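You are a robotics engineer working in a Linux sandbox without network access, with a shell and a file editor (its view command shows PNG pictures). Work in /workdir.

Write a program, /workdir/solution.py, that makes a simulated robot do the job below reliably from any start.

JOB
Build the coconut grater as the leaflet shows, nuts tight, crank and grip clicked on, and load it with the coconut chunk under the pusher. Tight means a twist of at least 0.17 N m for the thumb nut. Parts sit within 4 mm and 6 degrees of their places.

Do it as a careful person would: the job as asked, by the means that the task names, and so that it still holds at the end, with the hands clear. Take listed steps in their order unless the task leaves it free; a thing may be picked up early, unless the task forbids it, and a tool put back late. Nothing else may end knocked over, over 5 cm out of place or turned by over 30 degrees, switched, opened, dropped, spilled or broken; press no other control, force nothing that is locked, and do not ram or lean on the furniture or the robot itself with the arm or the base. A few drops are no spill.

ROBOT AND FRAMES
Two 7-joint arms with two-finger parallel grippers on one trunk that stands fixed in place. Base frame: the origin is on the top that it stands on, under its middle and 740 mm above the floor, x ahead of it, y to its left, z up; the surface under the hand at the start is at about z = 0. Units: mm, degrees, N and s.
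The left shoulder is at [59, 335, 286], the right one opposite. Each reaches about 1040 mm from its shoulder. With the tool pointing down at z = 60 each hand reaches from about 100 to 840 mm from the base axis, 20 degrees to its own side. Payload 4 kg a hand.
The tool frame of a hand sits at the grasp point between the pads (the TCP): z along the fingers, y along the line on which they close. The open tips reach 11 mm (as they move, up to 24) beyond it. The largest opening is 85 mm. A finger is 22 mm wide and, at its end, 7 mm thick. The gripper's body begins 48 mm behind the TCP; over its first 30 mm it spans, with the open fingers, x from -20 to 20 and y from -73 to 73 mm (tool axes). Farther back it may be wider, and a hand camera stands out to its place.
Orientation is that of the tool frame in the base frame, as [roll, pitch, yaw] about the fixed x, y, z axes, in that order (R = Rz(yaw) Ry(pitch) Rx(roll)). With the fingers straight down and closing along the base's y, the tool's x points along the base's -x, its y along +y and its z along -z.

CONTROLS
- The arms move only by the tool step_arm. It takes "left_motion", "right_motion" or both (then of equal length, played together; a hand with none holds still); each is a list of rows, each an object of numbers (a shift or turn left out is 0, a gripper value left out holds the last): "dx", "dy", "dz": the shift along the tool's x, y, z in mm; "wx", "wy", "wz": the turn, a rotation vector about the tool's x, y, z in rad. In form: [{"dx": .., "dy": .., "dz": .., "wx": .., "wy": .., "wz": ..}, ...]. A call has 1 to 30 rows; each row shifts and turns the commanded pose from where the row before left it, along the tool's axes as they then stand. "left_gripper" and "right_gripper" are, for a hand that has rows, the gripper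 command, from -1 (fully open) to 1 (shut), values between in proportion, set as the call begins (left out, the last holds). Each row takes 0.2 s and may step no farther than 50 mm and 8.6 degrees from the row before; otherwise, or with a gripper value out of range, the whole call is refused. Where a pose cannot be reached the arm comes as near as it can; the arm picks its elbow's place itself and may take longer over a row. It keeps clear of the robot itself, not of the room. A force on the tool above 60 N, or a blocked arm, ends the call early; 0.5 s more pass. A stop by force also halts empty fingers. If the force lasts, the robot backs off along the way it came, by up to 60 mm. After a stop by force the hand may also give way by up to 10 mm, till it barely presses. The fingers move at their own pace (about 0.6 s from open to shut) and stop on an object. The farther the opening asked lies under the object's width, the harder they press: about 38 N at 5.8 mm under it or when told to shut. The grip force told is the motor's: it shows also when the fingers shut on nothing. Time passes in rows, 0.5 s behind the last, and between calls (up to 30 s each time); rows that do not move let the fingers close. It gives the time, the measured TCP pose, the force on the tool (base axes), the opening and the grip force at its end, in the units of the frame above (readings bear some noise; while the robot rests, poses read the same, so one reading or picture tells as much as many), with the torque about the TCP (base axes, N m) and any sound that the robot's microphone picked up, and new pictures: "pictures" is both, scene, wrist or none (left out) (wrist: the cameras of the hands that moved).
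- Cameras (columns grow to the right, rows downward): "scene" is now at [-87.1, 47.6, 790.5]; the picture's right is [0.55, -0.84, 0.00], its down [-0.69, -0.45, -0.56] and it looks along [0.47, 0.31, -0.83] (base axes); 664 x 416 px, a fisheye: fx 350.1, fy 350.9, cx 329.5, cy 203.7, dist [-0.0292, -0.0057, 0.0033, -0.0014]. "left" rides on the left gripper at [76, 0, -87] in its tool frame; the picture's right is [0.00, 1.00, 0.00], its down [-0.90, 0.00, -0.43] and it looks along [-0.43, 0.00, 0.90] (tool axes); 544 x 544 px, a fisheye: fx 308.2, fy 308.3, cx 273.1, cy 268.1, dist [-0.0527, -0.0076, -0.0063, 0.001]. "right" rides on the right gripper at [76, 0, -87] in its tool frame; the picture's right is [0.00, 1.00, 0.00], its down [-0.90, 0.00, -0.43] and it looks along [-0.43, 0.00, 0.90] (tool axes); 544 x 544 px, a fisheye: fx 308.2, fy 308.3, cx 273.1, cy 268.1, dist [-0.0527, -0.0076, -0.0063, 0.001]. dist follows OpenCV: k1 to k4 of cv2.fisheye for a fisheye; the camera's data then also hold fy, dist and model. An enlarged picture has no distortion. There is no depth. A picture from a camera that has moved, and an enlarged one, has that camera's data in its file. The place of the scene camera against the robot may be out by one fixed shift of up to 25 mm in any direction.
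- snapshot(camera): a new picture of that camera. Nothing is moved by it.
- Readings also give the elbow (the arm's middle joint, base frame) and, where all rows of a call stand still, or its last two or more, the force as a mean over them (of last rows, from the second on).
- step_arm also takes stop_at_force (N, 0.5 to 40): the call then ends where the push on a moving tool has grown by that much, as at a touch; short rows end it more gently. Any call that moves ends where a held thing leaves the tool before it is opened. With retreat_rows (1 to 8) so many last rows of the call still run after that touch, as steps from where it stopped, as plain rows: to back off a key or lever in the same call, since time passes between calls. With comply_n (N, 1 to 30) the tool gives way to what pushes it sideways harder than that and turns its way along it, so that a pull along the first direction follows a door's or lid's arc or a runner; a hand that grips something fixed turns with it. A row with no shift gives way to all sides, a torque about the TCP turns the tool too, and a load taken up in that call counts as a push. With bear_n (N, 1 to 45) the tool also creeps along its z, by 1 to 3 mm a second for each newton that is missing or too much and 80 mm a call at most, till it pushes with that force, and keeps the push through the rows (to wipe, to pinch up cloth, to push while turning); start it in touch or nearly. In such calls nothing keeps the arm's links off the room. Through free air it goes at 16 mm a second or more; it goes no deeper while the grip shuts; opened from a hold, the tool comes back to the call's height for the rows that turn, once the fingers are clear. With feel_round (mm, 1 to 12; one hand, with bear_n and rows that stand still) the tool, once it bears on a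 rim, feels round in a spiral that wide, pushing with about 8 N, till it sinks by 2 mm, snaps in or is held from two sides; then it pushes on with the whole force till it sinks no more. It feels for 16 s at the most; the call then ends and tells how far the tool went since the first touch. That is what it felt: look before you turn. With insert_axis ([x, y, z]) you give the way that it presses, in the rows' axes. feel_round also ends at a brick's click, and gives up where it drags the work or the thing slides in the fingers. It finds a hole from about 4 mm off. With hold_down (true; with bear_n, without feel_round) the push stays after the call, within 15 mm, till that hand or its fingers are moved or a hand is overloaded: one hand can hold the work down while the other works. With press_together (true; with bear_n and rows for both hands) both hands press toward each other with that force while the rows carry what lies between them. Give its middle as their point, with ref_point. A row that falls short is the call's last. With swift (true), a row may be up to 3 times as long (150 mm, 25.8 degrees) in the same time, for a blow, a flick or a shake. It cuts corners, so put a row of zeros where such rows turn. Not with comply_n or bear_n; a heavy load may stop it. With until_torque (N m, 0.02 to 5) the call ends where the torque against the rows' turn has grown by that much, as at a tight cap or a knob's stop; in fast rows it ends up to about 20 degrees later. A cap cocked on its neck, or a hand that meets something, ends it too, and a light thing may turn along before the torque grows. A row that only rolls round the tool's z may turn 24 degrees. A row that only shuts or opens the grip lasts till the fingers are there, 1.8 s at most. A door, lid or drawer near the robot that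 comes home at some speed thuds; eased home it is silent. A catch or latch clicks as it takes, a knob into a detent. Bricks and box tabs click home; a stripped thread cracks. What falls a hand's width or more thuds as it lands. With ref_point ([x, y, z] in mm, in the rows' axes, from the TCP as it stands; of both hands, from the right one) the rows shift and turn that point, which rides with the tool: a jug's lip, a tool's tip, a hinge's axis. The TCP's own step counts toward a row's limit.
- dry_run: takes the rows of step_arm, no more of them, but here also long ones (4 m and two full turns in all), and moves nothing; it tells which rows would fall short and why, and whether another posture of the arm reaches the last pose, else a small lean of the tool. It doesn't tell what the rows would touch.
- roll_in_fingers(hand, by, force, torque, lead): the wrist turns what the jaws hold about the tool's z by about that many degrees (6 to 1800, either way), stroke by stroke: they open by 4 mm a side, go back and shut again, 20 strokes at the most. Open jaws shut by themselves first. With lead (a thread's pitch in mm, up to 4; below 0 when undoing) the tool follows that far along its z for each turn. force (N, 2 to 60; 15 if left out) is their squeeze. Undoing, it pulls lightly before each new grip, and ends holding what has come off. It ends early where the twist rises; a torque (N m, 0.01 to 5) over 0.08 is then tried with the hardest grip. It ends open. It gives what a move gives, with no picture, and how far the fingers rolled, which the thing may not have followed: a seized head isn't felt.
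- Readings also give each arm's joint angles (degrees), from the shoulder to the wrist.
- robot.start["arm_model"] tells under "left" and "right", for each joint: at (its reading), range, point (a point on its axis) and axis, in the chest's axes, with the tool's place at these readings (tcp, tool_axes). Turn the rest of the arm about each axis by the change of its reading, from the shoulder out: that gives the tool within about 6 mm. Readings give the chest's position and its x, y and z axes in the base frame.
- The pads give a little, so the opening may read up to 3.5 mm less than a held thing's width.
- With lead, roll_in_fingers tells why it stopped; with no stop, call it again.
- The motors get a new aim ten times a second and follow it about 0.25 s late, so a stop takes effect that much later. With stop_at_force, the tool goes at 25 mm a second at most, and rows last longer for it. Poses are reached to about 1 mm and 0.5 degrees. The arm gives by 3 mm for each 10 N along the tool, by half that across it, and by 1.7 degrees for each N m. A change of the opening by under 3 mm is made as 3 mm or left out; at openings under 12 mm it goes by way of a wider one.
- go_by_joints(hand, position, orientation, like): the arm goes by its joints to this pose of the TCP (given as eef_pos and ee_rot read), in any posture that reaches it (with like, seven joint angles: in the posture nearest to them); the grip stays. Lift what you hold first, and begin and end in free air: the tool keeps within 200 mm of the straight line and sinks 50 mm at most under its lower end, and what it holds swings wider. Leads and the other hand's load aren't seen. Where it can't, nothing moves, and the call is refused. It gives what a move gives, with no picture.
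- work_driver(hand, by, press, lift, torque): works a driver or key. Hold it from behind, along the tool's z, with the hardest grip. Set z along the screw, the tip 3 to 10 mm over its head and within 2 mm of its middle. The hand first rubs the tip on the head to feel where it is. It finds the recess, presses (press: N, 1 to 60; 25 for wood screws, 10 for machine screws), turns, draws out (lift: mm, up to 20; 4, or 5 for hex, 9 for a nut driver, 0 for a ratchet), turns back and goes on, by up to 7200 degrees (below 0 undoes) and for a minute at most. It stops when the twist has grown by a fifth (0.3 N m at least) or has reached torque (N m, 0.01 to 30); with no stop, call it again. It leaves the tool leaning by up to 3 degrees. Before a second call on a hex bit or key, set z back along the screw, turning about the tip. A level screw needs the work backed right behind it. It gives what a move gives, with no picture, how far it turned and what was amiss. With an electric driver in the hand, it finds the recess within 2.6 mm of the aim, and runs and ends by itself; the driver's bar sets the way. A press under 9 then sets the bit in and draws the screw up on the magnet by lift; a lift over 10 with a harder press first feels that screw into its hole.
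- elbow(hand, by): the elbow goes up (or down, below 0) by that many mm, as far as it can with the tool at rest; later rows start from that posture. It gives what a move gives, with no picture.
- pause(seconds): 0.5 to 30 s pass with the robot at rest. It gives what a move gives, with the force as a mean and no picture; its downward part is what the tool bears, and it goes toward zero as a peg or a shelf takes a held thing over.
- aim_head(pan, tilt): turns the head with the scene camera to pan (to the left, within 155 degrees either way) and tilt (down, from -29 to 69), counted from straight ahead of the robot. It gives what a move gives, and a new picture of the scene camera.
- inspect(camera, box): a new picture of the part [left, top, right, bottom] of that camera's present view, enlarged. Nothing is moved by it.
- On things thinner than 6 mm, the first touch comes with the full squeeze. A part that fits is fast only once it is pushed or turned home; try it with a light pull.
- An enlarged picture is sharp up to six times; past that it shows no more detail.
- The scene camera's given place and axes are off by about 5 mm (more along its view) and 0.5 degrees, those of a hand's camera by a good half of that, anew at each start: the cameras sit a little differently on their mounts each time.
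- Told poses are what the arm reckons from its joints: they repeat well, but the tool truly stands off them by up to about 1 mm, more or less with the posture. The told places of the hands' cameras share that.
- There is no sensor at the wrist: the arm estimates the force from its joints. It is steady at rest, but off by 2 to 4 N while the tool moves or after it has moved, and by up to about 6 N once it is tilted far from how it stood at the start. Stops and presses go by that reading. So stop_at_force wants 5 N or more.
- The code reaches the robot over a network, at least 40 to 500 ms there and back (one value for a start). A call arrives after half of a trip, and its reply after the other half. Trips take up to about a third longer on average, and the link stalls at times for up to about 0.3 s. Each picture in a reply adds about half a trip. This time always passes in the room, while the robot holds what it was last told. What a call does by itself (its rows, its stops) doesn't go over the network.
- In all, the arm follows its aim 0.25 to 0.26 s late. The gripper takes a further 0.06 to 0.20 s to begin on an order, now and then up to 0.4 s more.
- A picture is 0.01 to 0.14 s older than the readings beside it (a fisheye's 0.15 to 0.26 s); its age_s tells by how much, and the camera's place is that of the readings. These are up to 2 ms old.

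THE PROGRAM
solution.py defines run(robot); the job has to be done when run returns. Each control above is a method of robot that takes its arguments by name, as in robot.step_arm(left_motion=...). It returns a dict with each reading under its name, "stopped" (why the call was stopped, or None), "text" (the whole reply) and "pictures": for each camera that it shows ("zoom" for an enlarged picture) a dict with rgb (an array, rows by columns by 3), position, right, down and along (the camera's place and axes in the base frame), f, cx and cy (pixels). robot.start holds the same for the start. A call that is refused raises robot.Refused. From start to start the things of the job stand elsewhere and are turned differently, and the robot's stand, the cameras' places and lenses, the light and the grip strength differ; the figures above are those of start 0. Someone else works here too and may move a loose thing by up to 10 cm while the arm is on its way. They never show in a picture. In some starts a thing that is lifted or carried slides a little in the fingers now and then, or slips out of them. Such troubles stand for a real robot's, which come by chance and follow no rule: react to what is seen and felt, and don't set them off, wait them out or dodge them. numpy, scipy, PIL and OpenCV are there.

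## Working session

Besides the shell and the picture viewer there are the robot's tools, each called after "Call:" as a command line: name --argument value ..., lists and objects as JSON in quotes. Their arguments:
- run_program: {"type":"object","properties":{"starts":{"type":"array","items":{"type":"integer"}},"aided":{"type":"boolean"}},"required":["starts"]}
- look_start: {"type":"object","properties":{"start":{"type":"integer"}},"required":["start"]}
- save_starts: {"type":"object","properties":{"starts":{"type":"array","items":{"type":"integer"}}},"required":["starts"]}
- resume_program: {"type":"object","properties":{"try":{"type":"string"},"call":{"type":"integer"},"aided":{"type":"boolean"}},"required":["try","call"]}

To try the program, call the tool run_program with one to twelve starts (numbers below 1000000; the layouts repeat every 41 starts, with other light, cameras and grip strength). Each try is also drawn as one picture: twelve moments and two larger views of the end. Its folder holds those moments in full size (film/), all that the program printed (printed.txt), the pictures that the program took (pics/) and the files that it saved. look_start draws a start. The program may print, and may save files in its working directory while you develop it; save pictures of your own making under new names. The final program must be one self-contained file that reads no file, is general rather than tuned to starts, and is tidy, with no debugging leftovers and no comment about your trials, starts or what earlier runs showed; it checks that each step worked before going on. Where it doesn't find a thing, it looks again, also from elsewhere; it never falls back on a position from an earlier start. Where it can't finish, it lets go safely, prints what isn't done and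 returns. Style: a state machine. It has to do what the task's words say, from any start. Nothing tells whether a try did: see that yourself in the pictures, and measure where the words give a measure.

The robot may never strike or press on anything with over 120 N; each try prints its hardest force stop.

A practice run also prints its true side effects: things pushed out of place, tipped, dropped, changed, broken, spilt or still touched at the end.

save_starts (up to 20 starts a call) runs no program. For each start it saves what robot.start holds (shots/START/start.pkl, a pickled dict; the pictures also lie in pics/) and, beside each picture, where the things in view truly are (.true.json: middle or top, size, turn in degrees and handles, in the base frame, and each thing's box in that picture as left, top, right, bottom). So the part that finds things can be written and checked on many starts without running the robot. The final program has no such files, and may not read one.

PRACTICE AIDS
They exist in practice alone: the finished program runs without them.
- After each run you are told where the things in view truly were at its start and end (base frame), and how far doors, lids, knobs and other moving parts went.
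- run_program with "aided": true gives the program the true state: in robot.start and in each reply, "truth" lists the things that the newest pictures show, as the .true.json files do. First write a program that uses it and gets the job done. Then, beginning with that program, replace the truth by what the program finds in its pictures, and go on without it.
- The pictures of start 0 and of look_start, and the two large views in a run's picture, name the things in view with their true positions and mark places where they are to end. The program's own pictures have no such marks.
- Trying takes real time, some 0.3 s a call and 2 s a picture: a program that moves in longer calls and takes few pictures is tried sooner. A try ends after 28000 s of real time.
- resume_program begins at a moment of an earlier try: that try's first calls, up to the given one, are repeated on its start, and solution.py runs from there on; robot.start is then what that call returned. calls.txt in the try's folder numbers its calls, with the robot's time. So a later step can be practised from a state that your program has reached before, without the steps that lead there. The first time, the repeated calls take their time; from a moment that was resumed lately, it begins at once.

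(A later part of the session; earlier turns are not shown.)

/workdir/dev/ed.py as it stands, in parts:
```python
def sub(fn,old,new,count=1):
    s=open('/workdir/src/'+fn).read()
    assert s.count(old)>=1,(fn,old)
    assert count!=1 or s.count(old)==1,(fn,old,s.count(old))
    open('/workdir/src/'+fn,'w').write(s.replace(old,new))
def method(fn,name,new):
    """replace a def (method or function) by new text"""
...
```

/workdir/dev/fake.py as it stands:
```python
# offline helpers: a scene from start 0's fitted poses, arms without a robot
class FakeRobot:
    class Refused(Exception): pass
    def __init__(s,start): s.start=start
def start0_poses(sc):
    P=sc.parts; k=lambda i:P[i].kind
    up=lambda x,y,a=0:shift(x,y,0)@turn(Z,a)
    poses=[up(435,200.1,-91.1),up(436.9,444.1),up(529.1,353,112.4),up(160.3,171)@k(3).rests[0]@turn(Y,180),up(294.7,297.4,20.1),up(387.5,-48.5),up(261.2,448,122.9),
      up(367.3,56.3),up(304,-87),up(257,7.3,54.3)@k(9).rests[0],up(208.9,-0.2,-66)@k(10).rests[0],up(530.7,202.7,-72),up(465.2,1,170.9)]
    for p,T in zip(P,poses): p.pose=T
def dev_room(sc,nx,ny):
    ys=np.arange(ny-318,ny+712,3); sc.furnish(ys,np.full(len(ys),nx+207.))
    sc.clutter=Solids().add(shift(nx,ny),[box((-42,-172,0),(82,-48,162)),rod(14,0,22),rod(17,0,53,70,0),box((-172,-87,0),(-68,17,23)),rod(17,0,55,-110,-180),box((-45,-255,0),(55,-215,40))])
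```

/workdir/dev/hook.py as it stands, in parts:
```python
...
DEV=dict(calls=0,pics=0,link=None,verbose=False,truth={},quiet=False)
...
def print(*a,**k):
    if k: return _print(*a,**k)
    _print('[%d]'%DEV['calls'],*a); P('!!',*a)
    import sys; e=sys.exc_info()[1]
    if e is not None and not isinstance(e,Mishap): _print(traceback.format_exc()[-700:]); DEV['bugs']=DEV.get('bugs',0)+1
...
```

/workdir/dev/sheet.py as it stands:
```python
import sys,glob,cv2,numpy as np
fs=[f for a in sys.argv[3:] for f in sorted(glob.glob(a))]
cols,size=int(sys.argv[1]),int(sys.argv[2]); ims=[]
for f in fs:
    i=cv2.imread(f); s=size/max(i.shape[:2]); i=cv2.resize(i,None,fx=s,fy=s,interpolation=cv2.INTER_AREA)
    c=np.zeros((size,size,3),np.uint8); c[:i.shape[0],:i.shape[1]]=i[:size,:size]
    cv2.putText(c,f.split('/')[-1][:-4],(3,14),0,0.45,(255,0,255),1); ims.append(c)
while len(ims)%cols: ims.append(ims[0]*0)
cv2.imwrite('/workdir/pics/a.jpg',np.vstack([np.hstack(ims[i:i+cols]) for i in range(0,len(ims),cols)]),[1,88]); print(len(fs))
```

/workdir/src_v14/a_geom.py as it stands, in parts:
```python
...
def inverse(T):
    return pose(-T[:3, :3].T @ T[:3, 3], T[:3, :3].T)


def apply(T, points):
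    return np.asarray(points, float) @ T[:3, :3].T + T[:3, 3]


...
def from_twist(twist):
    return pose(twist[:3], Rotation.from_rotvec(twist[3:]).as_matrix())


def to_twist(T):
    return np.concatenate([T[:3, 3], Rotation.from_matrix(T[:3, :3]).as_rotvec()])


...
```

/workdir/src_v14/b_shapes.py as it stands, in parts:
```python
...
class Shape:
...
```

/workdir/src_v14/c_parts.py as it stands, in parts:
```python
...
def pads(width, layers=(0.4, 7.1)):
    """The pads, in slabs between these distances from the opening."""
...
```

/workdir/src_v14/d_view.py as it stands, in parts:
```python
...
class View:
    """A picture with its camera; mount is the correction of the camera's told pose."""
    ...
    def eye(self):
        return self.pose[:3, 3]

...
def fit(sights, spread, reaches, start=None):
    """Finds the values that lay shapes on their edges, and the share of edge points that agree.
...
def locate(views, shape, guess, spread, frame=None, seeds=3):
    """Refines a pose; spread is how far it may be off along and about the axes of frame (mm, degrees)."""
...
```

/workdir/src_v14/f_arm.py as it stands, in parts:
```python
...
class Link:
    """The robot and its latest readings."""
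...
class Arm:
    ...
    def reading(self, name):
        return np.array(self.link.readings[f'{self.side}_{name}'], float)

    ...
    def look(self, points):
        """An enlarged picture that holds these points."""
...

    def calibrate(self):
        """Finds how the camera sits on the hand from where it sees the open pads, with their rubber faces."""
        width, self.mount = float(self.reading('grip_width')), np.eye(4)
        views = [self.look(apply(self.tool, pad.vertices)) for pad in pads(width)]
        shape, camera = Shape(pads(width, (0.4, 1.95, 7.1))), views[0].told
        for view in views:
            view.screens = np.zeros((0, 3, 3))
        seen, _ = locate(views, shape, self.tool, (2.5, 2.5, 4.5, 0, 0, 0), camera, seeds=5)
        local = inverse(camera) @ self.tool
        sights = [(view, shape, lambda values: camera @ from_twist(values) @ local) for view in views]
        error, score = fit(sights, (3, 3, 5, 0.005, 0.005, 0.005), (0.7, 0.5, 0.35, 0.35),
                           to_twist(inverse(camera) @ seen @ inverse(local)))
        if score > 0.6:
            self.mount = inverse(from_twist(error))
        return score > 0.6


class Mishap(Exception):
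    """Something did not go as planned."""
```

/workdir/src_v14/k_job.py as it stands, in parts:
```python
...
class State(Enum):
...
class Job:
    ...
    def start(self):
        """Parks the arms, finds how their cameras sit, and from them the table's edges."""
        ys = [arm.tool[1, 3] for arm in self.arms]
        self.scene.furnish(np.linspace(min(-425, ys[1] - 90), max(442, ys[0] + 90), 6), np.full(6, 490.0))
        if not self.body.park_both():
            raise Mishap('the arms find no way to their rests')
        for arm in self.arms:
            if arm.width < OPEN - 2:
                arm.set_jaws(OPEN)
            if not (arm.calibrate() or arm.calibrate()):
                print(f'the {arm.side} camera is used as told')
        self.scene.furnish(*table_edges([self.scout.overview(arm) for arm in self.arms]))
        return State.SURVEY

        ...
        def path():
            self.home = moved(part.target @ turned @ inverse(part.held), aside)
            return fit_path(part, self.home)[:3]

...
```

```bash
cd /workdir; cat dev/hook.py; sed -n 1,145p src/h_scene.py
```

```text
# ================= dev hook =================
import pickle, base64, traceback, time as _time, zlib, io
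from PIL import Image
np.set_printoptions(precision=1,suppress=True,linewidth=200)
DEV=dict(calls=0,pics=0,link=None,verbose=False,truth={},quiet=False)
LOG=open('log.txt','w',buffering=1)
def P(*a): print('[%d %.0fs]'%(DEV['calls'],DEV['link'].readings['time']),*a,file=LOG)
_print=print
def print(*a,**k):
    if k: return _print(*a,**k)
    _print('[%d]'%DEV['calls'],*a); P('!!',*a)
    import sys; e=sys.exc_info()[1]
    if e is not None and not isinstance(e,Mishap): _print(traceback.format_exc()[-700:]); DEV['bugs']=DEV.get('bugs',0)+1
def show(T):
    return '%s rpy%s'%(T[:3,3].round(1),Rotation.from_matrix(T[:3,:3]).as_euler('xyz',degrees=True).round(1))
def delta(A,B):
    return 'd%s r%s'%((B[:3,3]-A[:3,3]).round(1),np.degrees(Rotation.from_matrix(B[:3,:3]@A[:3,:3].T).as_rotvec()).round(1))
_call=Link.call
def call(self,control,**a):
    t0=self.readings['time']; q0={h:np.array(self.readings[h+'_joint angles']) for h in('left','right')}
    try: r=_call(self,control,**a)
    except Exception as e:
        P('REFUSED',control,str(e)[:60],a.get('hand',''),q0.get(a.get('hand'),''),np.round(a.get('like',0)),np.round(a.get('position',0))); raise
    DEV['calls']+=1
    extra=[l[:90] for l in r['text'].split('\n') if not l.startswith(('time','left_','right_','chest','head','left joints','right joints','truth'))]
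    if control=='go_by_joints':
        h=a['hand']; q=np.array(r[h+'_joint angles'])
        if DEV['verbose'] or r['stopped'] or abs(q-a['like']).max()>4 or 'heard' in r['text']: P('  go',h,'dq %.0f'%abs(q-q0[h]).max(),'off %.1f'%abs(q-a['like']).max(),q.round(),r[h+'_eef_pos'],extra)
    elif control=='step_arm':
        for h in('left','right'):
          if h+'_motion' in a:
            if DEV['state']=='INSERT':
                arm=DEV['job'].arm; e=(arm.tool-arm.aim)[:3,3]; w=DEV['job'].part.inward; P('  lag',(e-w*(e@w)).round(1),'%.1f'%(e@w),'%.1f deg'%gap(arm.tool,arm.aim)[1])
            if extra or r['stopped'] or DEV['verbose'] or 'stop_at_force' in a or DEV['state'] in('CLICK','TURN_CRANK') or (DEV['state']=='GRASP' and r[h+'_grip_force']>3):
                P('  step',h,len(a[h+'_motion']),{k[-7:]:round(v,2) if isinstance(v,float) else v for k,v in a.items() if 'motion' not in k},r[h+'_eef_pos'],'F',r[h+'_wrist_force'],'w',r[h+'_grip_width'],r[h+'_grip_force'],extra or '')
    elif control not in('inspect','snapshot','aim_head'):
        h=a.get('hand','left')
        P('  ',control,'pos',r[h+'_eef_pos'],r[h+'_ee_rot'],'w',r[h+'_grip_width'],extra)
    return r
Link.call=call
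def overlay(view,items):
    im=view.rgb.copy()
    for shape,T,col in items:
        p,_,s=shape.outline(apply(inverse(T),view.eye),700); w=apply(T,p); w=w[unhidden(w,view.eye,view.screens)]
        for u in view.project(w):
            if 0<=u[0]<im.shape[1]-1 and 0<=u[1]<im.shape[0]-1: im[int(round(u[1])),int(round(u[0]))]=col
    return im
_locate=locate
def near_truth(name,mid):
    ts=[t for t in DEV['link'].readings.get('truth',[]) if t['name'].endswith(name) and 'top' not in t['name'] and 'mill' not in t['name']]
    if not ts: return ''
    t=min(ts,key=lambda t:np.linalg.norm(t['centre']-mid)); return 'err%s y%s t%s'%((mid-t['centre']).round(1),t.get('yaw'),t.get('tilt'))
def locate(views,shape,guess,spread,frame=None,**k):
    T,s=_locate(views,shape,guess,spread,frame,**k); DEV.setdefault('scores',[]).append((T,s))
    job=DEV.get('job'); name=next((p.kind.label for p in job.scene.parts if p.kind.shape.pieces is shape.pieces),'group').split()[-1]
    if not DEV['quiet']:
        DEV['pics']+=1
        P('  locate',name+('PEG' if shape.focus else ''),'%.2f'%s,delta(guess,T),near_truth(name,apply(T,(shape.low+shape.high)/2)),'#%d'%DEV['pics'])
        Image.fromarray(overlay(views[0],[(shape,T,(0,0,255))])).save('L%03d_%s.jpg'%(DEV['pics'],name),quality=85)
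    return T,s
_recognise=recognise
def recognise(view,blob,wanted):
    DEV['quiet']=True; s=_recognise(view,blob,wanted); DEV['quiet']=False; DEV['pics']+=1
    name=s.kind.label.split()[-1] if s else 'none'
    P('  blob',blob.mean(0)[:2].round(),len(blob),name,'%.2f'%s.merit if s else '',near_truth(name,s.middle) if s else '','#%d'%DEV['pics'])
    Image.fromarray(overlay(view,[(s.kind.shape,s.pose,(0,0,255))] if s else [])).save('R%03d_%s.jpg'%(DEV['pics'],name),quality=80)
    return s
_prop_up=prop_up
def prop_up(view,sighting,supports):
    DEV['quiet']=True; s=_prop_up(view,sighting,supports); DEV['quiet']=False
    if s is not sighting:
        DEV['pics']+=1; name=s.kind.label.split()[-1]
        P('  propped',name,'%.2f>%.2f'%(sighting.merit,s.merit),'tilt %.0f'%angle_between(s.pose[:3,2],Z),near_truth(name,s.middle),'#%d'%DEV['pics'])
        Image.fromarray(overlay(view,[(s.kind.shape,s.pose,(0,0,255))])).save('R%03d_p%s.jpg'%(DEV['pics'],name),quality=80)
    return s
_swing=Job.sight_swing
def sight_swing(self,view,crank):
    DEV['quiet']=True; DEV['scores']=[]; r=_swing(self,view,crank); DEV['quiet']=False; DEV['pics']+=1
    P('  swing',r,'%.1f'%crank.swung,' '.join('%.0f:%.0f'%(heading((inverse(crank.ideal)@T)[:3,0]),100*s) for T,s in DEV['scores']),near_truth('crank',crank.middle),'#%d'%DEV['pics'])
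    Image.fromarray(overlay(view,[(crank.kind.shape,crank.pose,(0,0,255))])).save('L%03d_swing.jpg'%DEV['pics'],quality=85)
    return r
Job.sight_swing=sight_swing
_preference=preference
def preference(*a):
    v=_preference(*a); P('  preference %.0f'%v); return v
_merit_of=merit_of
def merit_of(*a):
    v=_merit_of(*a)
    if not DEV['quiet']: P('  merit %.2f'%v)
    return v
def fixed(job):
    d={('cls',k):v for k,v in globals().items() if isinstance(v,type)}
    d['link',]=job.link
    for a in job.arms: d['chain',a.side]=a.chain; d['lens',a.side]=a.lens
    for p in job.scene.parts:
        d['kind',p.kind.label]=p.kind
        for i,g in enumerate(p.kind.grasps): d['grasp',p.kind.label,i]=g
    d['shut',]=SHUT
    for i,g in enumerate(CHUTE_GRASPS): d['chute',i]=g
    for i,g in enumerate(CRANK_PIN_GRASPS): d['crankpin',i]=g
    return d
def save_state(job,state):
    ids={id(v):k for k,v in fixed(job).items()}
    class Pk(pickle.Pickler):
        def persistent_id(s,o): return repr(ids[id(o)]) if id(o) in ids else None
    b=io.BytesIO(); Pk(b,2).dump(dict(state=state.name,calls=DEV['calls'],job=vars(job),heard=job.link.heard,readings={k:v for k,v in job.link.readings.items() if k not in('pictures','text')}))
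    open('state_%04d_%s.pkl'%(DEV['calls'],state.name),'wb').write(zlib.compress(b.getvalue()))
def load_state(job,data):
    objs={repr(k):v for k,v in fixed(job).items()}
    class Up(pickle.Unpickler):
        def persistent_load(s,k): return objs[k]
    d=Up(io.BytesIO(zlib.decompress(data))).load(); vars(job).update(d['job']); DEV['calls']=d['calls']; DEV['readings']=d.get('readings'); job.link.heard=d['heard']
    for p,q in zip(job.scene.parts,leaflet()):
        for k in('seat','travel','play','turns','peg','slack'): setattr(p,k,getattr(q,k))
    for pl in [job.plan,job.helper]+job.plans:
        if pl: vars(pl).setdefault('path',None)
    for p in job.scene.parts:
        if p.lost and p.pose is not None and p.trace is None: p.trace=p.middle
    for a in job.arms: vars(a).setdefault('shunned',[]); vars(a).setdefault('balked',None)
    job.scene.furniture.entries=job.scene.furniture.entries[:3]+STAND.entries+job.scene.furniture.entries[-6:] if len(job.scene.furniture.entries)>3+len(STAND.entries)+6 else job.scene.furniture.entries
    return State[d['state']]
def wrap_states(cls):
    for st in State:
        n=st.name.lower()
        if hasattr(cls,n):
            def make(f,st):
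                def g(self):
                    DEV['state']=st.name
                    if st.name in('CHOOSE','GRASP','CARRY','ALIGN','INSERT','SCREW','CLICK','VERIFY','RECOVER','STEADY','SEARCH','FINISH','TURN_CRANK','RELEASE','GO_TO_CRANK','MAP','STUDY'): save_state(self,st)
                    pl=self.plan
                    P(st.name,self.part.kind.label if self.part and st.name not in('CHOOSE','STUDY','SEARCH') else '',
                      '%s %.1f %s'%(pl.arm.side,pl.price,pl.arm.tool[:3,2].round(2).tolist()) if st.name in('GRASP','ALIGN','SET_DOWN') else '')
                    if DEV.get('stop') and DEV['stop'](self,st): return State.DONE
                    if DEV.get('bugs',0)>1 or self.mishaps>DEV.get('mishaps',9) or _time.process_time()>DEV.get('cpu',900) or self.link.readings['time']>DEV.get('simtime',2600):
                        print('DEV LIMIT'); return State.DONE
                    if st.name=='SEARCH':
                        DEV['searches']=DEV.get('searches',0)+1
                        if DEV['searches']>7: print('DEV LIMIT searches'); return State.DONE
                    return f(self)
                return g
            setattr(cls,n,make(getattr(cls,n),st))
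class Resumed:
    def __init__(s,robot,first):
        s.__dict__['r']=robot; s.__dict__['start']={**first,**robot.start,'pictures':first['pictures']}
    def __getattr__(s,n): return getattr(s.r,n)
def run(robot):
    cls=globals().get('DevJob',Job); wrap_states(cls)
    blob=globals().get('BLOB') and pickle.loads(zlib.decompress(base64.b64decode(BLOB)))
    if blob: robot=Resumed(robot,blob['first'])
    else:
        first=dict(robot.start); first['pictures']={k:{**v,'rgb':np.zeros_like(v['rgb'])} for k,v in first['pictures'].items()}; first.pop('truth',None)
        pickle.dump(first,open('first.pkl','wb'))
    job=cls(robot); DEV['job']=job; DEV['link']=job.link
    if blob: pickle.dump(blob['first'],open('first.pkl','wb'))
    t=_time.process_time()
    try:
        if blob:
            st=load_state(job,blob['state'])
            if hasattr(job,'resumed'): st=job.resumed(st) or st
            job.run(st)
        else: job.run()
    except Exception: print(traceback.format_exc()[-900:])
    _print('drops',sum('TESTDROP' in l for l in open('log.txt')))
    P('end; cpu %.0f s'%(_time.process_time()-t)); save_state(job,State.DONE)
    if 'truth' in job.link.readings: audit(job)
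def audit(job):
    ts=job.link.call('snapshot',camera='scene').get('truth',[]); sc=job.scene
    b=[t for t in ts if t['name'].endswith('base')]
    if not b: return P('audit: no base')
    B=shift(*b[0]['centre'][:2],0)@turn(Z,b[0]['yaw']); sc.base.pose=B; out=[]
    for p in sc.parts[1:]:
        name=p.kind.label.split()[-1]; c=[t for t in ts if t['name'].endswith(name) and 'top' not in t['name'] and 'mill' not in t['name']]
        if not c or not p.fitted: out.append(name+' ?'); continue
        want=apply(p.ideal,p.kind.shape.middle); t=min(c,key=lambda t:np.linalg.norm(t['centre']-want))
        out.append('%s%s y%.0f t%s'%(name,((t['centre']-want)@B[:3,:3]).round().astype(int).tolist(),wrap(t['yaw']-b[0]['yaw']),t['tilt']))
    P('audit',' '.join(out).replace(', ',','))
# ----------------------------------------------------------------------------
# What is known about the table: the furniture, the parts and their places.
# ----------------------------------------------------------------------------

RESTING_SPAN = 406.0
STAND = Solids().add(np.eye(4), [
    rod(52, 0, 25), rod(30, 0, 400), rod(30, 400, 800), box((-20, -30, 0), (70, 30, 110)),
    *(rod(61, 0, 340, 60, y) for y in (330, -330))])


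@dataclass(eq=False)
class Part:
    """A part, with its seat on its host and the way (in the host's frame) and length of its travel there.

    play: how far it may sit off its seat, along and about its own axes, and slack: how far at the most.
    turns: the turns about its seat in which it may be brought, if not just those in which it looks the same.
    peg: if it goes onto a peg of its host, the radius of a ball that holds this peg.
    trace: where it was when it last went missing.
    """
    kind: Kind
    host: 'Part' = None
    seat: np.ndarray = None
    travel: float = 0.0
    way: np.ndarray = field(default_factory=lambda: -Z)
    fastening: str = 'rests'
    turns: list = None
    swings: bool = False
    peg: float = 0.0
    play: tuple = (1.2, 1.2, 1.0, 1.2, 1.2, 2.0)
    slack: float = 3.5

    pose: np.ndarray = None
    held: np.ndarray = None
    trace: np.ndarray = None
    lost: bool = True
    propped: bool = False
    mapped: bool = False
    unreached: bool = False
    doubtful: bool = False
    checked: bool = False
    fitted: bool = False
    moves: int = 0
    misses: int = 0
    tries: int = 0
    failures: list = field(default_factory=list)
    rivals: list = field(default_factory=list)

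    @property
    def known(self):
        return not self.lost and (self.host is None or not self.fitted or self.host.known)

    @property
    def target(self):
        return self.host.pose @ self.seat

    @property
    def ideal(self):
        return self.pose if self.host is None else self.host.ideal @ self.seat

    @property
    def inward(self):
        return self.host.pose[:3, :3] @ self.way

    @property
    def peg_middle(self):
        """In the host's frame."""
        return self.seat[:3, 3] - self.way * self.travel / 2

    @property
    def swung(self):
        """By how many degrees the part stands turned about its seat."""
        return heading((inverse(self.ideal) @ self.pose)[:3, 0])

    @property
    def upset(self):
        """Whether the part lies otherwise than usual."""
        turns = np.array(self.kind.symmetries)
        return all(((rest @ turns)[:, 2, :3] @ self.pose[2, :3]).max() < 0.9 for rest in self.kind.rests[:self.kind.usual])

    @property
    def lineage(self):
        """The parts that carry this one, from the base up, and itself."""
        return [self] if self.host is None else self.host.lineage + [self]

    @property
    def middle(self):
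        return apply(self.pose, self.kind.shape.middle)

    def corners(self, T=None):
        return apply(self.pose if T is None else T, self.kind.shape.corners)

    def swing_range(self):
        """The poses to which the part may have swung since it was last seen."""
        if not self.swings:
            return [self.pose]
        angles = np.sign(self.swung or 1) * np.arange(max(abs(self.swung), 24), -36, -12)
        return [self.target @ turn(Z, angle) for angle in angles]

    def extent(self):
        return np.concatenate([self.corners(T) for T in self.swing_range()])


def leaflet():
    """The parts in the order of the leaflet's steps."""
    kinds = make_kinds()
    base = Part(kinds['base'], fitted=True, play=(2, 2, 0.5, 0, 0, 1))
    bowl = Part(kinds['bowl'], base, shift(-33, 0, 16), 5)
    post = Part(kinds['post'], base, shift(40, 0, 16), 30, play=(0.6, 0.6, 0.4, 0.6, 0.6, 1.2))
    pin = Part(kinds['pin'], base, shift(40, -23.5, 32) @ turn(X, 90), 49, Y, 'slides', play=(0.8, 0.8, 1.5, 1, 1, 6))
    cradle = Part(kinds['cradle'], post, shift(0, 0, 85), 16, peg=22, play=(1.2, 1.2, 0.6, 1.5, 1.5, 3.5))
    drum = Part(kinds['drum'], cradle, shift(-34, 0, 49.3) @ turn(Y, 90), 25, play=(0.6, 0.6, 1.5, 0.8, 0.8, 0))
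    hood = Part(kinds['hood'], cradle, shift(0, 0, 49.5), 25, play=(0.8, 0.8, 0.6, 0.7, 0.7, 1))
    nuts = [Part(kinds['nut'], cradle, shift(0, y, 57.5), 12.5, fastening='screws', turns=about_z(2), peg=10)
            for y in (-56, 56)]
    crank = Part(kinds['crank'], drum, shift(0, 0, 78.5), 14, fastening='clicks', swings=True, peg=22,
                 turns=[turn(Z, angle) for angle in range(-120, 121, 30)], play=(0.7, 0.7, 1, 1, 1, 1.5))
    grip = Part(kinds['grip'], crank, shift(69, 0, 9.2), 22.5, fastening='clicks', peg=22)
    chunk = Part(kinds['chunk'], hood, shift(0, 0, 24.5), 54, fastening='drops', play=(3.5, 3.5, 1.2, 5, 5, 6), slack=10)
    pusher = Part(kinds['pusher'], hood, shift(0, 0, 48.2), 30, fastening='drops', play=(1.2, 1.2, 1.5, 2, 2, 3), slack=5)
    return [base, bowl, post, pin, cradle, drum, hood, *nuts, crank, grip, chunk, pusher]


class Scene:
    def __init__(self):
        self.parts = leaflet()
        self.furniture = Solids()
        self.clutter = Solids().add(np.eye(4), [box((0, -900, 0), (700, 900, 170))])
        self.area = self.heights = None
        self.lookouts, self.decoys = [], []

    @property
    def base(self):
        return self.parts[0]

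    @property
    def hood(self):
        return self.parts[-1].host

    @property
    def grip(self):
        return self.parts[-3]

    @property
    def due(self):
        return next((part for part in self.parts if not part.fitted), None)
```

```bash
cd /workdir; export OMP_NUM_THREADS=1; sed -i 's/^DEV=dict(calls=0/def wrap(d): return (d+180)%360-180\nDEV=dict(calls=0/' dev/hook.py; head -30 runs/053_start30/calls.txt | cut -c1-150; ls runs/053_start30/pics | head -30; python3 dev/sheet.py 4 400 $(ls runs/053_start30/pics/*zoom.png | head -8)
```

```text
1 4.5 s go_by_joints
2 8.8 s go_by_joints
3 11.2 s go_by_joints
4 13.6 s go_by_joints
5 17.7 s go_by_joints
6 17.8 s inspect
7 17.9 s inspect
8 18.2 s inspect
9 18.4 s inspect
10 18.7 s inspect
11 18.8 s inspect
12 19.1 s snapshot
13 19.3 s snapshot
14 23.8 s go_by_joints
15 27.9 s go_by_joints
16 28.0 s snapshot
17 28.1 s inspect
18 32.0 s inspect
19 34.1 s inspect
20 35.2 s inspect
21 36.3 s inspect
22 38.4 s inspect
23 42.5 s go_by_joints
24 45.5 s go_by_joints
25 45.5 s snapshot
26 45.7 s inspect
27 60.3 s inspect
28 67.9 s inspect
29 72.8 s inspect
30 74.1 s inspect
000_left.json
000_left.png
000_right.json
000_right.png
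000_scene.json
000_scene.png
008_zoom.json
008_zoom.png
009_zoom.json
009_zoom.png
010_zoom.json
010_zoom.png
011_zoom.json
011_zoom.png
012_zoom.json
012_zoom.png
013_zoom.json
013_zoom.png
014_left.json
014_left.png
015_right.json
015_right.png
019_left.json
019_left.png
020_zoom.json
020_zoom.png
021_zoom.json
021_zoom.png
023_zoom.json
023_zoom.png
8
```

View /workdir/pics/a.jpg

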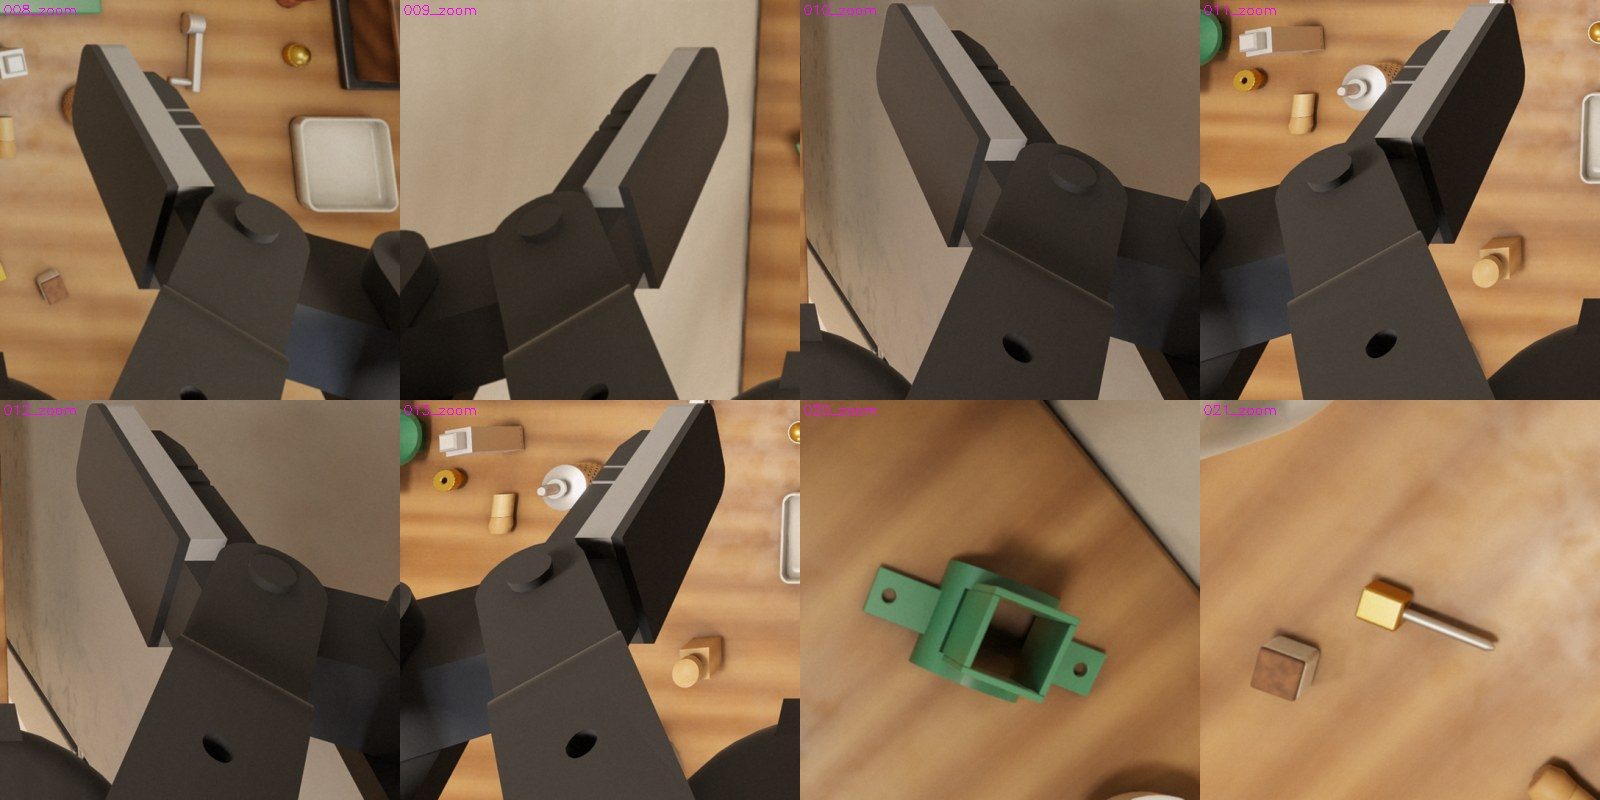

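```bash
cd /workdir; export OMP_NUM_THREADS=1; cat dev/load.py; cat runs/053_start30/pics/010_zoom.json | head -c 900; echo; ls runs/053_start30/pics | wc -l; sed -n 1,60p src/d_view.py; sed -n 125,206p src/d_view.py
```

```text
import glob,pickle,json,time,sys,os
for f in sorted(glob.glob('/workdir/src/*.py')): exec(compile(open(f).read(),f,'exec'))
from PIL import Image
np.set_printoptions(precision=2,suppress=True,linewidth=200)
def overlay(view,items,up=1,col=(0,0,255)):
    im=cv2.resize(view.rgb,None,fx=up,fy=up,interpolation=cv2.INTER_CUBIC)
    for shape,T in items:
        p,_,s=shape.outline(apply(inverse(T),view.eye),900); w=apply(T,p); w=w[unhidden(w,view.eye,view.screens)]
        for u in (view.project(w)+0.5)*up-0.5:
            if 0<=u[0]<im.shape[1]-1 and 0<=u[1]<im.shape[0]-1: im[int(round(u[1])),int(round(u[0]))]=col
    return im
def sheet(ims,fn,cols=4,size=544):
    ims=[cv2.resize(i,(size,size),interpolation=cv2.INTER_AREA) if i.shape[:2]!=(size,size) else i for i in ims]
    while len(ims)%cols: ims.append(ims[0]*0)
    Image.fromarray(np.vstack([np.hstack(ims[i:i+cols]) for i in range(0,len(ims),cols)])).save(fn)
def loadview(fn):
    v=View.__new__(View); vars(v).update(pickle.load(open(fn,'rb'))); v.cache={}; return v
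def show(T):
    return '%s rpy%s'%(T[:3,3].round(1),Rotation.from_matrix(T[:3,:3]).as_euler('xyz',degrees=True).round(1))
def rpy(p,a): return pose(p,Rotation.from_euler('xyz',a,degrees=True).as_matrix())
{"position": [396.6, -328.4, 743.2], "right": [-0.0001, -1.0, -0.0008], "down": [-0.9864, 0.0002, -0.1647], "along": [0.1647, 0.0008, -0.9864], "f": 828.9, "cx": -176.1, "cy": -97.6, "age_s": 0.174}
326
# ----------------------------------------------------------------------------
# Pictures, and the fitting of shapes to the edges in them.
# ----------------------------------------------------------------------------

class View:
    """A picture with its camera; mount is the correction of the camera's told pose."""

    def __init__(self, picture, mount=None):
        axes = np.column_stack([picture['right'], picture['down'], picture['along']])
        self.told = pose(picture['position'], Rotation.from_matrix(axes).as_matrix())
        self.pose = self.told if mount is None else self.told @ mount
        self.focal = np.array([picture['f'], picture.get('fy', picture['f'])], float)
        self.centre = np.array([picture['cx'], picture['cy']], float)
        self.dist = picture.get('dist') if picture.get('model') == 'fisheye' else None
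        self.rgb = np.ascontiguousarray(picture['rgb'][..., :3])
        self.size = np.array(self.rgb.shape[1::-1])
        self.screens = np.zeros((0, 3, 3))
        self.cache = {}

    @property
    def eye(self):
        return self.pose[:3, 3]

    def project(self, points):
        p = (np.asarray(points, float) - self.eye) @ self.pose[:3, :3]
        if self.dist is None:
            return p[..., :2] / np.maximum(p[..., 2:], 1e-3) * self.focal + self.centre
        r = np.maximum(np.linalg.norm(p[..., :2], axis=-1, keepdims=True), 1e-9)
        t = np.arctan2(r, p[..., 2:])
        bent = t * (1 + sum(k * t ** (2 * i + 2) for i, k in enumerate(self.dist)))
        return p[..., :2] / r * bent * self.focal + self.centre

    def shows(self, pixels, margin=2):
        return ((pixels >= margin) & (pixels <= self.size - 1 - margin)).all(-1)

    def scale(self, point):
        """Pixels to the mm at that point."""
        return self.focal[0] / max((point - self.eye) @ self.pose[:3, 2], 20.0)

    def smooth(self, sigma):
        """The blurred picture, as brightness and two colour differences."""
        if sigma not in self.cache:
            tone = np.log(cv2.GaussianBlur(self.rgb.astype(np.float32), (0, 0), sigma) + 25)
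            mix = np.array([[0.3, 0.45, 0.25], [1.2, -1.2, 0], [0.4, 0.4, -0.8]], np.float32)
            self.cache[sigma] = tone @ (100 * mix.T)
        return self.cache[sigma]

    def sample(self, pixels, sigma):
        grid = pixels.reshape(len(pixels), -1, 2).astype(np.float32)
        values = cv2.remap(self.smooth(sigma), grid, None, cv2.INTER_LINEAR, borderMode=cv2.BORDER_REPLICATE)
        return values.reshape(*pixels.shape[:-1], 3)


@dataclass
class Match:
    """Edge points of a shape and the picture edges found beside them."""
    points: np.ndarray
    normals: np.ndarray
    targets: np.ndarray
    weights: np.ndarray
    points, directions, _ = shape.outline(apply(inverse(middle), view.eye), count)
    world = apply(middle, points)
    keep = view.shows(view.project(world)) & unhidden(world, view.eye, view.screens)
    if keep.sum() < 12:
        return np.zeros(len(poses))
    maps = edge_maps(view, max(1, round(tolerance * view.scale(apply(middle, shape.middle)))))
    rotations, origins = poses[:, :3, :3].transpose(0, 2, 1), poses[:, None, :3, 3]
    pixels = view.project(points[keep] @ rotations + origins)
    tangents = view.project((points + directions)[keep] @ rotations + origins) - pixels
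    bins = np.round(np.arctan2(tangents[..., 0], -tangents[..., 1]) * 8 / np.pi).astype(int) % 8
    u, v = np.clip(np.round(pixels), 0, view.size - 1).astype(int).transpose(2, 0, 1)
    return maps[bins, v, u].mean(1)


def fit(sights, spread, reaches, start=None):
    """Finds the values that lay shapes on their edges, and the share of edge points that agree.

    A sight is (view, shape, place); place(values) gives the shape's pose. The values are
    expected within spread of zero.
    """
    spread = np.asarray(spread, float)
    values = np.zeros(len(spread)) if start is None else np.array(start, float)
    free = np.flatnonzero(spread)
    prior = 1 / spread[free] ** 2

    def errors(at):
        return np.concatenate([m.errors(view, place(at)) for m, (view, _, place) in zip(matches, sights)])

    for reach in reaches:
        matches = [match_edges(view, shape, place(values), reach) for view, shape, place in sights]
        trust = np.concatenate([m.weights * np.where(m.silhouette, 1.0, 0.6) for m in matches])
        if len(trust) < 12:
            return values, 0.0
        blur = np.concatenate([np.full(len(m.weights), max(0.35 * reach, 0.6 / m.scale)) for m in matches])
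        miss = errors(values)
        nudges = 0.01 * spread[free, None] * np.eye(len(spread))[free]
        slopes = np.stack([(errors(values + d) - miss) / d.sum() for d in nudges], 1)
        for _ in range(3):
            weights = 0.15 * trust / (blur * (1 + (miss / blur) ** 2)) ** 2
            change = -np.linalg.solve(slopes.T @ (slopes * weights[:, None]) + np.diag(prior),
                                      slopes.T @ (weights * miss) + prior * values[free])
            values[free] += change
            miss = miss + slopes @ change
    near = np.concatenate([np.full(len(m.weights), max(0.5, 1.0 / m.scale)) for m in matches])
    return values, float(np.concatenate([m.weights for m in matches]) @ (np.abs(miss) < near) / max(len(miss), 40))


def locate(views, shape, guess, spread, frame=None, seeds=3):
    """Refines a pose; spread is how far it may be off along and about the axes of frame (mm, degrees)."""
    frame = shift(*apply(guess, shape.middle)) if frame is None else frame
    spread = np.concatenate([spread[:3], np.radians(spread[3:])])
    local = inverse(frame) @ guess

    def place(values):
        return frame @ from_twist(values) @ local

    lever = np.linalg.norm(apply(local, shape.corners), axis=1).max()
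    extents = 2 * spread * (1, 1, 1, lever, lever, lever)
    pitch = 0.9
    while np.prod(2 * (extents // pitch) + 1) > 4000:
        pitch *= 1.15
    axes = [np.arange(-(e // pitch), e // pitch + 1) * pitch for e in extents]
    grid = np.stack(np.meshgrid(*axes, indexing='ij'), -1).reshape(-1, 6)
    twists = grid / (1, 1, 1, lever, lever, lever)
    moves = np.tile(np.eye(4), (len(grid), 1, 1))
    moves[:, :3, 3], moves[:, :3, :3] = twists[:, :3], Rotation.from_rotvec(twists[:, 3:]).as_matrix()
    merit = sum(scan(view, shape, frame @ moves @ local, 0.6 * pitch) for view in views) / len(views)
    merit -= 0.01 * ((twists / np.maximum(spread, 1e-9)) ** 2).sum(1)
    results = []
    for _ in range(seeds):
        k = merit.argmax()
        if results and merit[k] < 0.75 * top:
            break
        top = merit[k] if not results else top
        reaches = [r for r in (3.0, 2.0) if r < 1.5 * pitch] + [1.4, 1.0, 0.7]
        values, score = fit([(view, shape, place) for view in views], spread, reaches, twists[k])
        results.append((score - 0.005 * ((values / np.maximum(spread, 1e-9)) ** 2).sum(), score, place(values)))
        merit[np.linalg.norm(grid - grid[k], axis=1) < 2.1 * pitch] = -1
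    _, score, found = max(results, key=lambda r: r[0])
    return found, score
```

Call:
save_starts --starts '[29,30,31,32,33,34,35,36,37,38,39,40]'

```text
shots/29: start.pkl, pics/000_scene.true.json, pics/000_right.true.json, pics/000_left.true.json
shots/30: start.pkl, pics/000_scene.true.json, pics/000_right.true.json, pics/000_left.true.json
shots/31: start.pkl, pics/000_scene.true.json, pics/000_right.true.json, pics/000_left.true.json
shots/32: start.pkl, pics/000_scene.true.json, pics/000_right.true.json, pics/000_left.true.json
shots/33: start.pkl, pics/000_scene.true.json, pics/000_right.true.json, pics/000_left.true.json
shots/34: start.pkl, pics/000_scene.true.json, pics/000_right.true.json, pics/000_left.true.json
shots/35: start.pkl, pics/000_scene.true.json, pics/000_right.true.json, pics/000_left.true.json
shots/36: start.pkl, pics/000_scene.true.json, pics/000_right.true.json, pics/000_left.true.json
shots/37: start.pkl, pics/000_scene.true.json, pics/000_right.true.json, pics/000_left.true.json
shots/38: start.pkl, pics/000_scene.true.json, pics/000_right.true.json, pics/000_left.true.json
shots/39: start.pkl, pics/000_scene.true.json, pics/000_right.true.json, pics/000_left.true.json
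shots/40: start.pkl, pics/000_scene.true.json, pics/000_right.true.json, pics/000_left.true.json
```

```bash
cd /workdir; export OMP_NUM_THREADS=1; cat > dev/t73.py <<'EOF'
exec(open('/workdir/dev/load.py').read()); exec(open('/workdir/dev/fake.py').read())
st=pickle.load(open('/workdir/shots/30/start.pkl','rb'))
arm=Arm(Link(FakeRobot(st)),'right'); CAM=arm.camera
def zv(f):
    j=json.load(open(f)); j['rgb']=np.array(Image.open(f[:-4]+'png').convert('RGB')); return View(j)
def calib(views,spread,seeds):
    width=85.1; camera=views[0].told; tool=camera@inverse(CAM); shape=Shape(pads(width,(0.4,1.95,7.1)))
    seen,_=locate(views,shape,tool,spread,camera,seeds=seeds)
    local=inverse(camera)@tool
    sights=[(view,shape,lambda values: camera@from_twist(values)@local) for view in views]
    error,score=fit(sights,(3,3,5,0.005,0.005,0.005),(0.7,0.5,0.35,0.35),to_twist(inverse(camera)@seen@inverse(local)))
    return error,score
for d in sorted(glob.glob('/workdir/runs/05[23]_start*')):
    fs=sorted(glob.glob(d+'/pics/*_zoom.json'),key=lambda f:int(os.path.basename(f).split('_')[0]))[:4]
    for k in (0,2):
        views=[zv(f) for f in fs[k:k+2]]
        out=[]
        for sp,se in (((2.5,2.5,4.5,0,0,0),5),((4.5,4.5,6,0,0,0),8)):
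            t=time.time(); e,s=calib(views,sp,se); out.append('%s %s %.2f %.1fs'%(e[:3].round(1),np.degrees(e[3:]).round(1),s,time.time()-t))
        print(d[-11:],k,' | '.join(out))
EOF
python3 dev/t73.py
```

```text
052_start44 0 [ 0.5 -1.4 -3.6] [0.1 0.  0.3] 0.93 0.2s | [ 0.5 -1.4 -3.6] [0.1 0.  0.3] 0.93 0.2s
052_start44 2 [ 1.  -1.4 -8.4] [-0.   0.3  0.2] 0.96 0.1s | [ 1.  -1.4 -8.4] [-0.   0.3  0.2] 0.96 0.2s
052_start46 0 [-1.2 -1.9  1.2] [ 0.  -0.1  0.1] 0.89 0.1s | [-1.2 -1.9  1.2] [ 0.  -0.1  0.1] 0.89 0.2s
052_start46 2 [ 1.4 -1.4 -4.7] [0.1 0.2 0.3] 0.96 0.1s | [ 1.4 -1.4 -4.7] [0.1 0.2 0.3] 0.96 0.2s
052_start51 0 [ 0.2 -2.   0.7] [-0.1 -0.1  0.2] 0.85 0.1s | [ 0.2 -2.   0.6] [-0.1 -0.1  0.2] 0.85 0.2s
052_start51 2 [ 2.8 -1.1 -5.2] [-0.   0.1  0.2] 0.94 0.1s | [ 2.8 -1.1 -5.2] [-0.   0.1  0.2] 0.94 0.2s
052_start52 0 [-2.3 -1.2 -2.6] [-0.  -0.   0.1] 0.94 0.1s | [-2.3 -1.2 -2.6] [-0.  -0.   0.1] 0.94 0.2s
052_start52 2 [ 1.4 -3.8  4.8] [-0.1  0.1  0.1] 0.92 0.1s | [ 1.4 -3.8  4.8] [-0.1  0.1  0.1] 0.92 0.2s
052_start54 0 [-2.1 -2.8 -3.1] [-0.1 -0.   0.1] 0.93 0.1s | [-2.1 -2.8 -3.1] [-0.1 -0.   0.1] 0.93 0.2s
052_start54 2 [ 1.  -0.5 -2. ] [ 0.  -0.1  0.1] 0.95 0.1s | [ 1.  -0.5 -2. ] [ 0.  -0.1  0.1] 0.95 0.2s
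052_start56 0 [ 2.6 -1.1  0.2] [-0.1 -0.1  0.1] 0.91 0.1s | [ 2.6 -1.1  0.2] [-0.1 -0.1  0.1] 0.91 0.2s
052_start56 2 [ 2.9 -3.1  1.4] [ 0.2 -0.2 -0. ] 0.93 0.1s | [ 2.9 -3.1  1.4] [ 0.2 -0.2 -0. ] 0.93 0.2s
052_start57 0 [ 1.1 -3.9 -0.2] [ 0.1  0.2 -0. ] 0.88 0.1s | [ 1.1 -3.9 -0.2] [ 0.1  0.2 -0. ] 0.88 0.2s
052_start57 2 [ 1.3 -4.5  4.7] [-0.1 -0.1  0.2] 0.91 0.1s | [ 1.3 -4.5  4.7] [-0.1 -0.1  0.2] 0.91 0.2s
052_start59 0 [-0.9 -2.9  0.8] [0.1 0.  0.1] 0.87 0.1s | [-0.9 -2.9  0.8] [0.1 0.  0.1] 0.87 0.2s
052_start59 2 [ 3.4 -5.4 -1.8] [-0.1 -0.1 -0.1] 0.94 0.1s | [ 3.4 -5.4 -1.8] [-0.1 -0.1 -0.1] 0.94 0.2s
052_start66 0 [ 0.  -4.8  6.7] [0.  0.  0.4] 0.91 0.1s | [ 0.  -4.9  6.7] [0.  0.1 0.4] 0.91 0.2s
052_start66 2 [ 0.4 -3.   0.4] [ 0.  -0.1 -0.1] 0.93 0.1s | [ 0.4 -3.   0.4] [ 0.  -0.1 -0.1] 0.93 0.2s
052_start67 0 [ 3.4 -0.9  8.2] [-0.2  0.1  0.1] 0.92 0.1s | [ 3.4 -0.9  8.2] [-0.2  0.1  0.1] 0.92 0.2s
052_start67 2 [-0.2  0.1  1.2] [ 0.  0. -0.] 0.92 0.1s | [-0.2  0.1  1.2] [ 0.  0. -0.] 0.92 0.2s
052_start68 0 [ 1.8 -3.1  6.3] [0.1 0.2 0. ] 0.91 0.1s | [ 1.8 -3.1  6.3] [0.1 0.2 0. ] 0.91 0.2s
052_start68 2 [-0.  -0.  -1.5] [ 0.1 -0.1  0.3] 0.93 0.1s | [-0.  -0.  -1.5] [ 0.1 -0.1  0.3] 0.93 0.2s
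052_start69 0 [ 2.6 -3.1  0.5] [ 0.2  0.1 -0. ] 0.89 0.1s | [ 2.6 -3.1  0.5] [ 0.2  0.1 -0. ] 0.89 0.2s
052_start69 2 [-2.7 -4.4 -0.4] [ 0.1 -0.1  0.2] 0.60 0.1s | [-2.3 -6.   3. ] [ 0.1 -0.2  0.5] 0.91 0.2s
053_start29 0 [ 1.1 -1.5  3.4] [0.1 0.2 0.1] 0.90 0.1s | [ 1.1 -1.5  3.4] [0.1 0.2 0.1] 0.90 0.2s
053_start29 2 [ 1.5 -2.1  1. ] [-0.2  0.1 -0.1] 0.92 0.1s | [ 1.5 -2.1  1. ] [-0.2  0.1 -0.1] 0.92 0.2s
053_start30 0 [-0.7 -0.7  5. ] [0.  0.2 0.1] 0.86 0.1s | [-0.7 -0.7  5. ] [0.  0.2 0.1] 0.86 0.2s
053_start30 2 [ 0.1 -4.1 -3.1] [ 0.2 -0.1  0. ] 0.62 0.1s | [ 0.  -6.1  1.3] [ 0.3 -0.1 -0.1] 0.92 0.2s
053_start31 0 [ 2.2 -2.  -0. ] [0.1 0.1 0.1] 0.90 0.1s | [ 2.2 -2.  -0. ] [0.1 0.1 0.1] 0.90 0.2s
053_start31 2 [-1.4 -4.4  0.3] [ 0.1  0.1 -0. ] 0.93 0.1s | [-1.4 -4.4  0.3] [ 0.1  0.1 -0. ] 0.93 0.2s
053_start32 0 [ 0.8 -3.6 -2.3] [-0.  -0.1  0.2] 0.90 0.1s | [ 0.8 -3.6 -2.3] [-0.  -0.1  0.2] 0.90 0.2s
053_start32 2 [0.5 0.4 2.9] [-0.2 -0.2  0.3] 0.92 0.1s | [0.5 0.4 2.9] [-0.2 -0.2  0.3] 0.92 0.2s
053_start33 0 [-0.  -4.3 -3.7] [-0.1  0.2 -0. ] 0.86 0.1s | [-0.  -4.3 -3.7] [-0.1  0.2 -0. ] 0.86 0.2s
053_start33 2 [-4.4 -1.7  0.2] [-0. -0. -0.] 0.69 0.1s | [-5.  -2.4 -1.2] [-0.  -0.1  0.1] 0.94 0.2s
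053_start34 0 [-5.6 -0.2 -1.7] [0.  0.2 0. ] 0.88 0.1s | [-5.6 -0.2 -1.7] [0.  0.2 0. ] 0.87 0.1s
053_start34 2 [ 4.  -5.2 -2.2] [0.  0.1 0.1] 0.71 0.1s | [ 3.4 -5.8 -3.5] [0.  0.  0.3] 0.95 0.2s
053_start35 0 [-0.3 -4.7  3.2] [ 0.1 -0.  -0. ] 0.89 0.1s | [-0.3 -4.7  3.2] [ 0.1 -0.  -0. ] 0.89 0.2s
053_start35 2 [ 0.9 -0.1  5.5] [ 0.   0.3 -0.1] 0.93 0.1s | [ 0.9 -0.1  5.5] [ 0.   0.3 -0.1] 0.93 0.2s
053_start36 0 [ 2.1 -3.1 -3.6] [-0.1 -0.1  0.1] 0.91 0.1s | [ 2.1 -3.1 -3.6] [-0.1 -0.1  0.1] 0.91 0.2s
053_start36 2 [ 1.7  1.1 -1.6] [-0.2  0.2  0.2] 0.87 0.1s | [ 1.9  1.  -1.4] [-0.2  0.2  0.4] 0.93 0.2s
053_start37 0 [ 1.9 -0.8 -0.5] [-0.  -0.   0.4] 0.86 0.1s | [ 1.9 -0.8 -0.5] [-0.  -0.   0.4] 0.86 0.2s
053_start37 2 [ 0.9 -2.2 -7. ] [0.  0.  0.3] 0.98 0.1s | [ 0.9 -2.2 -7. ] [0.  0.  0.3] 0.98 0.2s
053_start38 0 [-0.3 -4.7  1.7] [-0.  -0.1  0. ] 0.85 0.1s | [-0.3 -4.7  1.7] [-0.  -0.1  0. ] 0.85 0.2s
053_start38 2 [ 4.3 -5.1  1.3] [-0.   0.1  0.1] 0.72 0.1s | [ 3.6 -5.7 -0.1] [-0.   0.   0.2] 0.93 0.2s
053_start39 0 [ 1.2 -0.4  4.6] [ 0. -0. -0.] 0.92 0.1s | [ 1.2 -0.4  4.6] [ 0. -0. -0.] 0.92 0.2s
053_start39 2 [-0.4 -3.7  0.4] [-0.1  0.1 -0.1] 0.93 0.1s | [-0.4 -3.7  0.4] [-0.1  0.1 -0.1] 0.93 0.2s
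053_start40 0 [ 3.2 -2.7  3.5] [-0.  -0.1  0.1] 0.87 0.1s | [ 3.2 -2.7  3.5] [-0.  -0.1  0.1] 0.87 0.2s
053_start40 2 [ 2.3 -2.5  6.7] [-0.1 -0.2  0. ] 0.93 0.1s | [ 2.3 -2.5  6.7] [-0.1 -0.2  0. ] 0.93 0.2s
```

```bash
cd /workdir; export OMP_NUM_THREADS=1; cat > /tmp/p2.py <<'EOF'
exec(open('/workdir/dev/ed.py').read())
method('f_arm.py','calibrate','''
    def calibrate(self):
        """Finds how the camera sits on the hand from where it sees the open pads, with their rubber faces."""
        width, best = float(self.reading('grip_width')), 0.6
        shape, self.mount = Shape(pads(width, (0.4, 1.95, 7.1))), np.eye(4)
        for slack in (4.5, 3, 3):
            views = [self.look(apply(self.tool, pad.vertices)) for pad in pads(width)]
            camera = views[0].told
            local = inverse(camera) @ self.tool
            for view in views:
                view.pose, view.screens = camera, np.zeros((0, 3, 3))
            guess = camera @ inverse(self.mount) @ local
            seen, _ = locate(views, shape, guess, (slack, slack, 1.4 * slack, 0, 0, 0), camera, seeds=8)
            sights = [(view, shape, lambda values: camera @ from_twist(values) @ local) for view in views]
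            error, score = fit(sights, (3, 3, 5, 0.005, 0.005, 0.005), (0.7, 0.5, 0.35, 0.35),
                               to_twist(inverse(camera) @ seen @ inverse(local)))
            if score > best:
                self.mount, best = inverse(from_twist(error)), score
            if best > 0.8:
                break
        return best > 0.6
''')
sub('k_job.py','if not (arm.calibrate() or arm.calibrate()):','if not arm.calibrate():')
EOF
python3 /tmp/p2.py; cat > dev/e30.py <<'EOF'
DEV.update(mishaps=16,cpu=1500,simtime=3200)
DEV['stop']=lambda job,st: job.scene.parts[3].fitted and st is State.CHOOSE
EOF
python3 dev/build.py dev e30.py
```

```text
3265 lines
```

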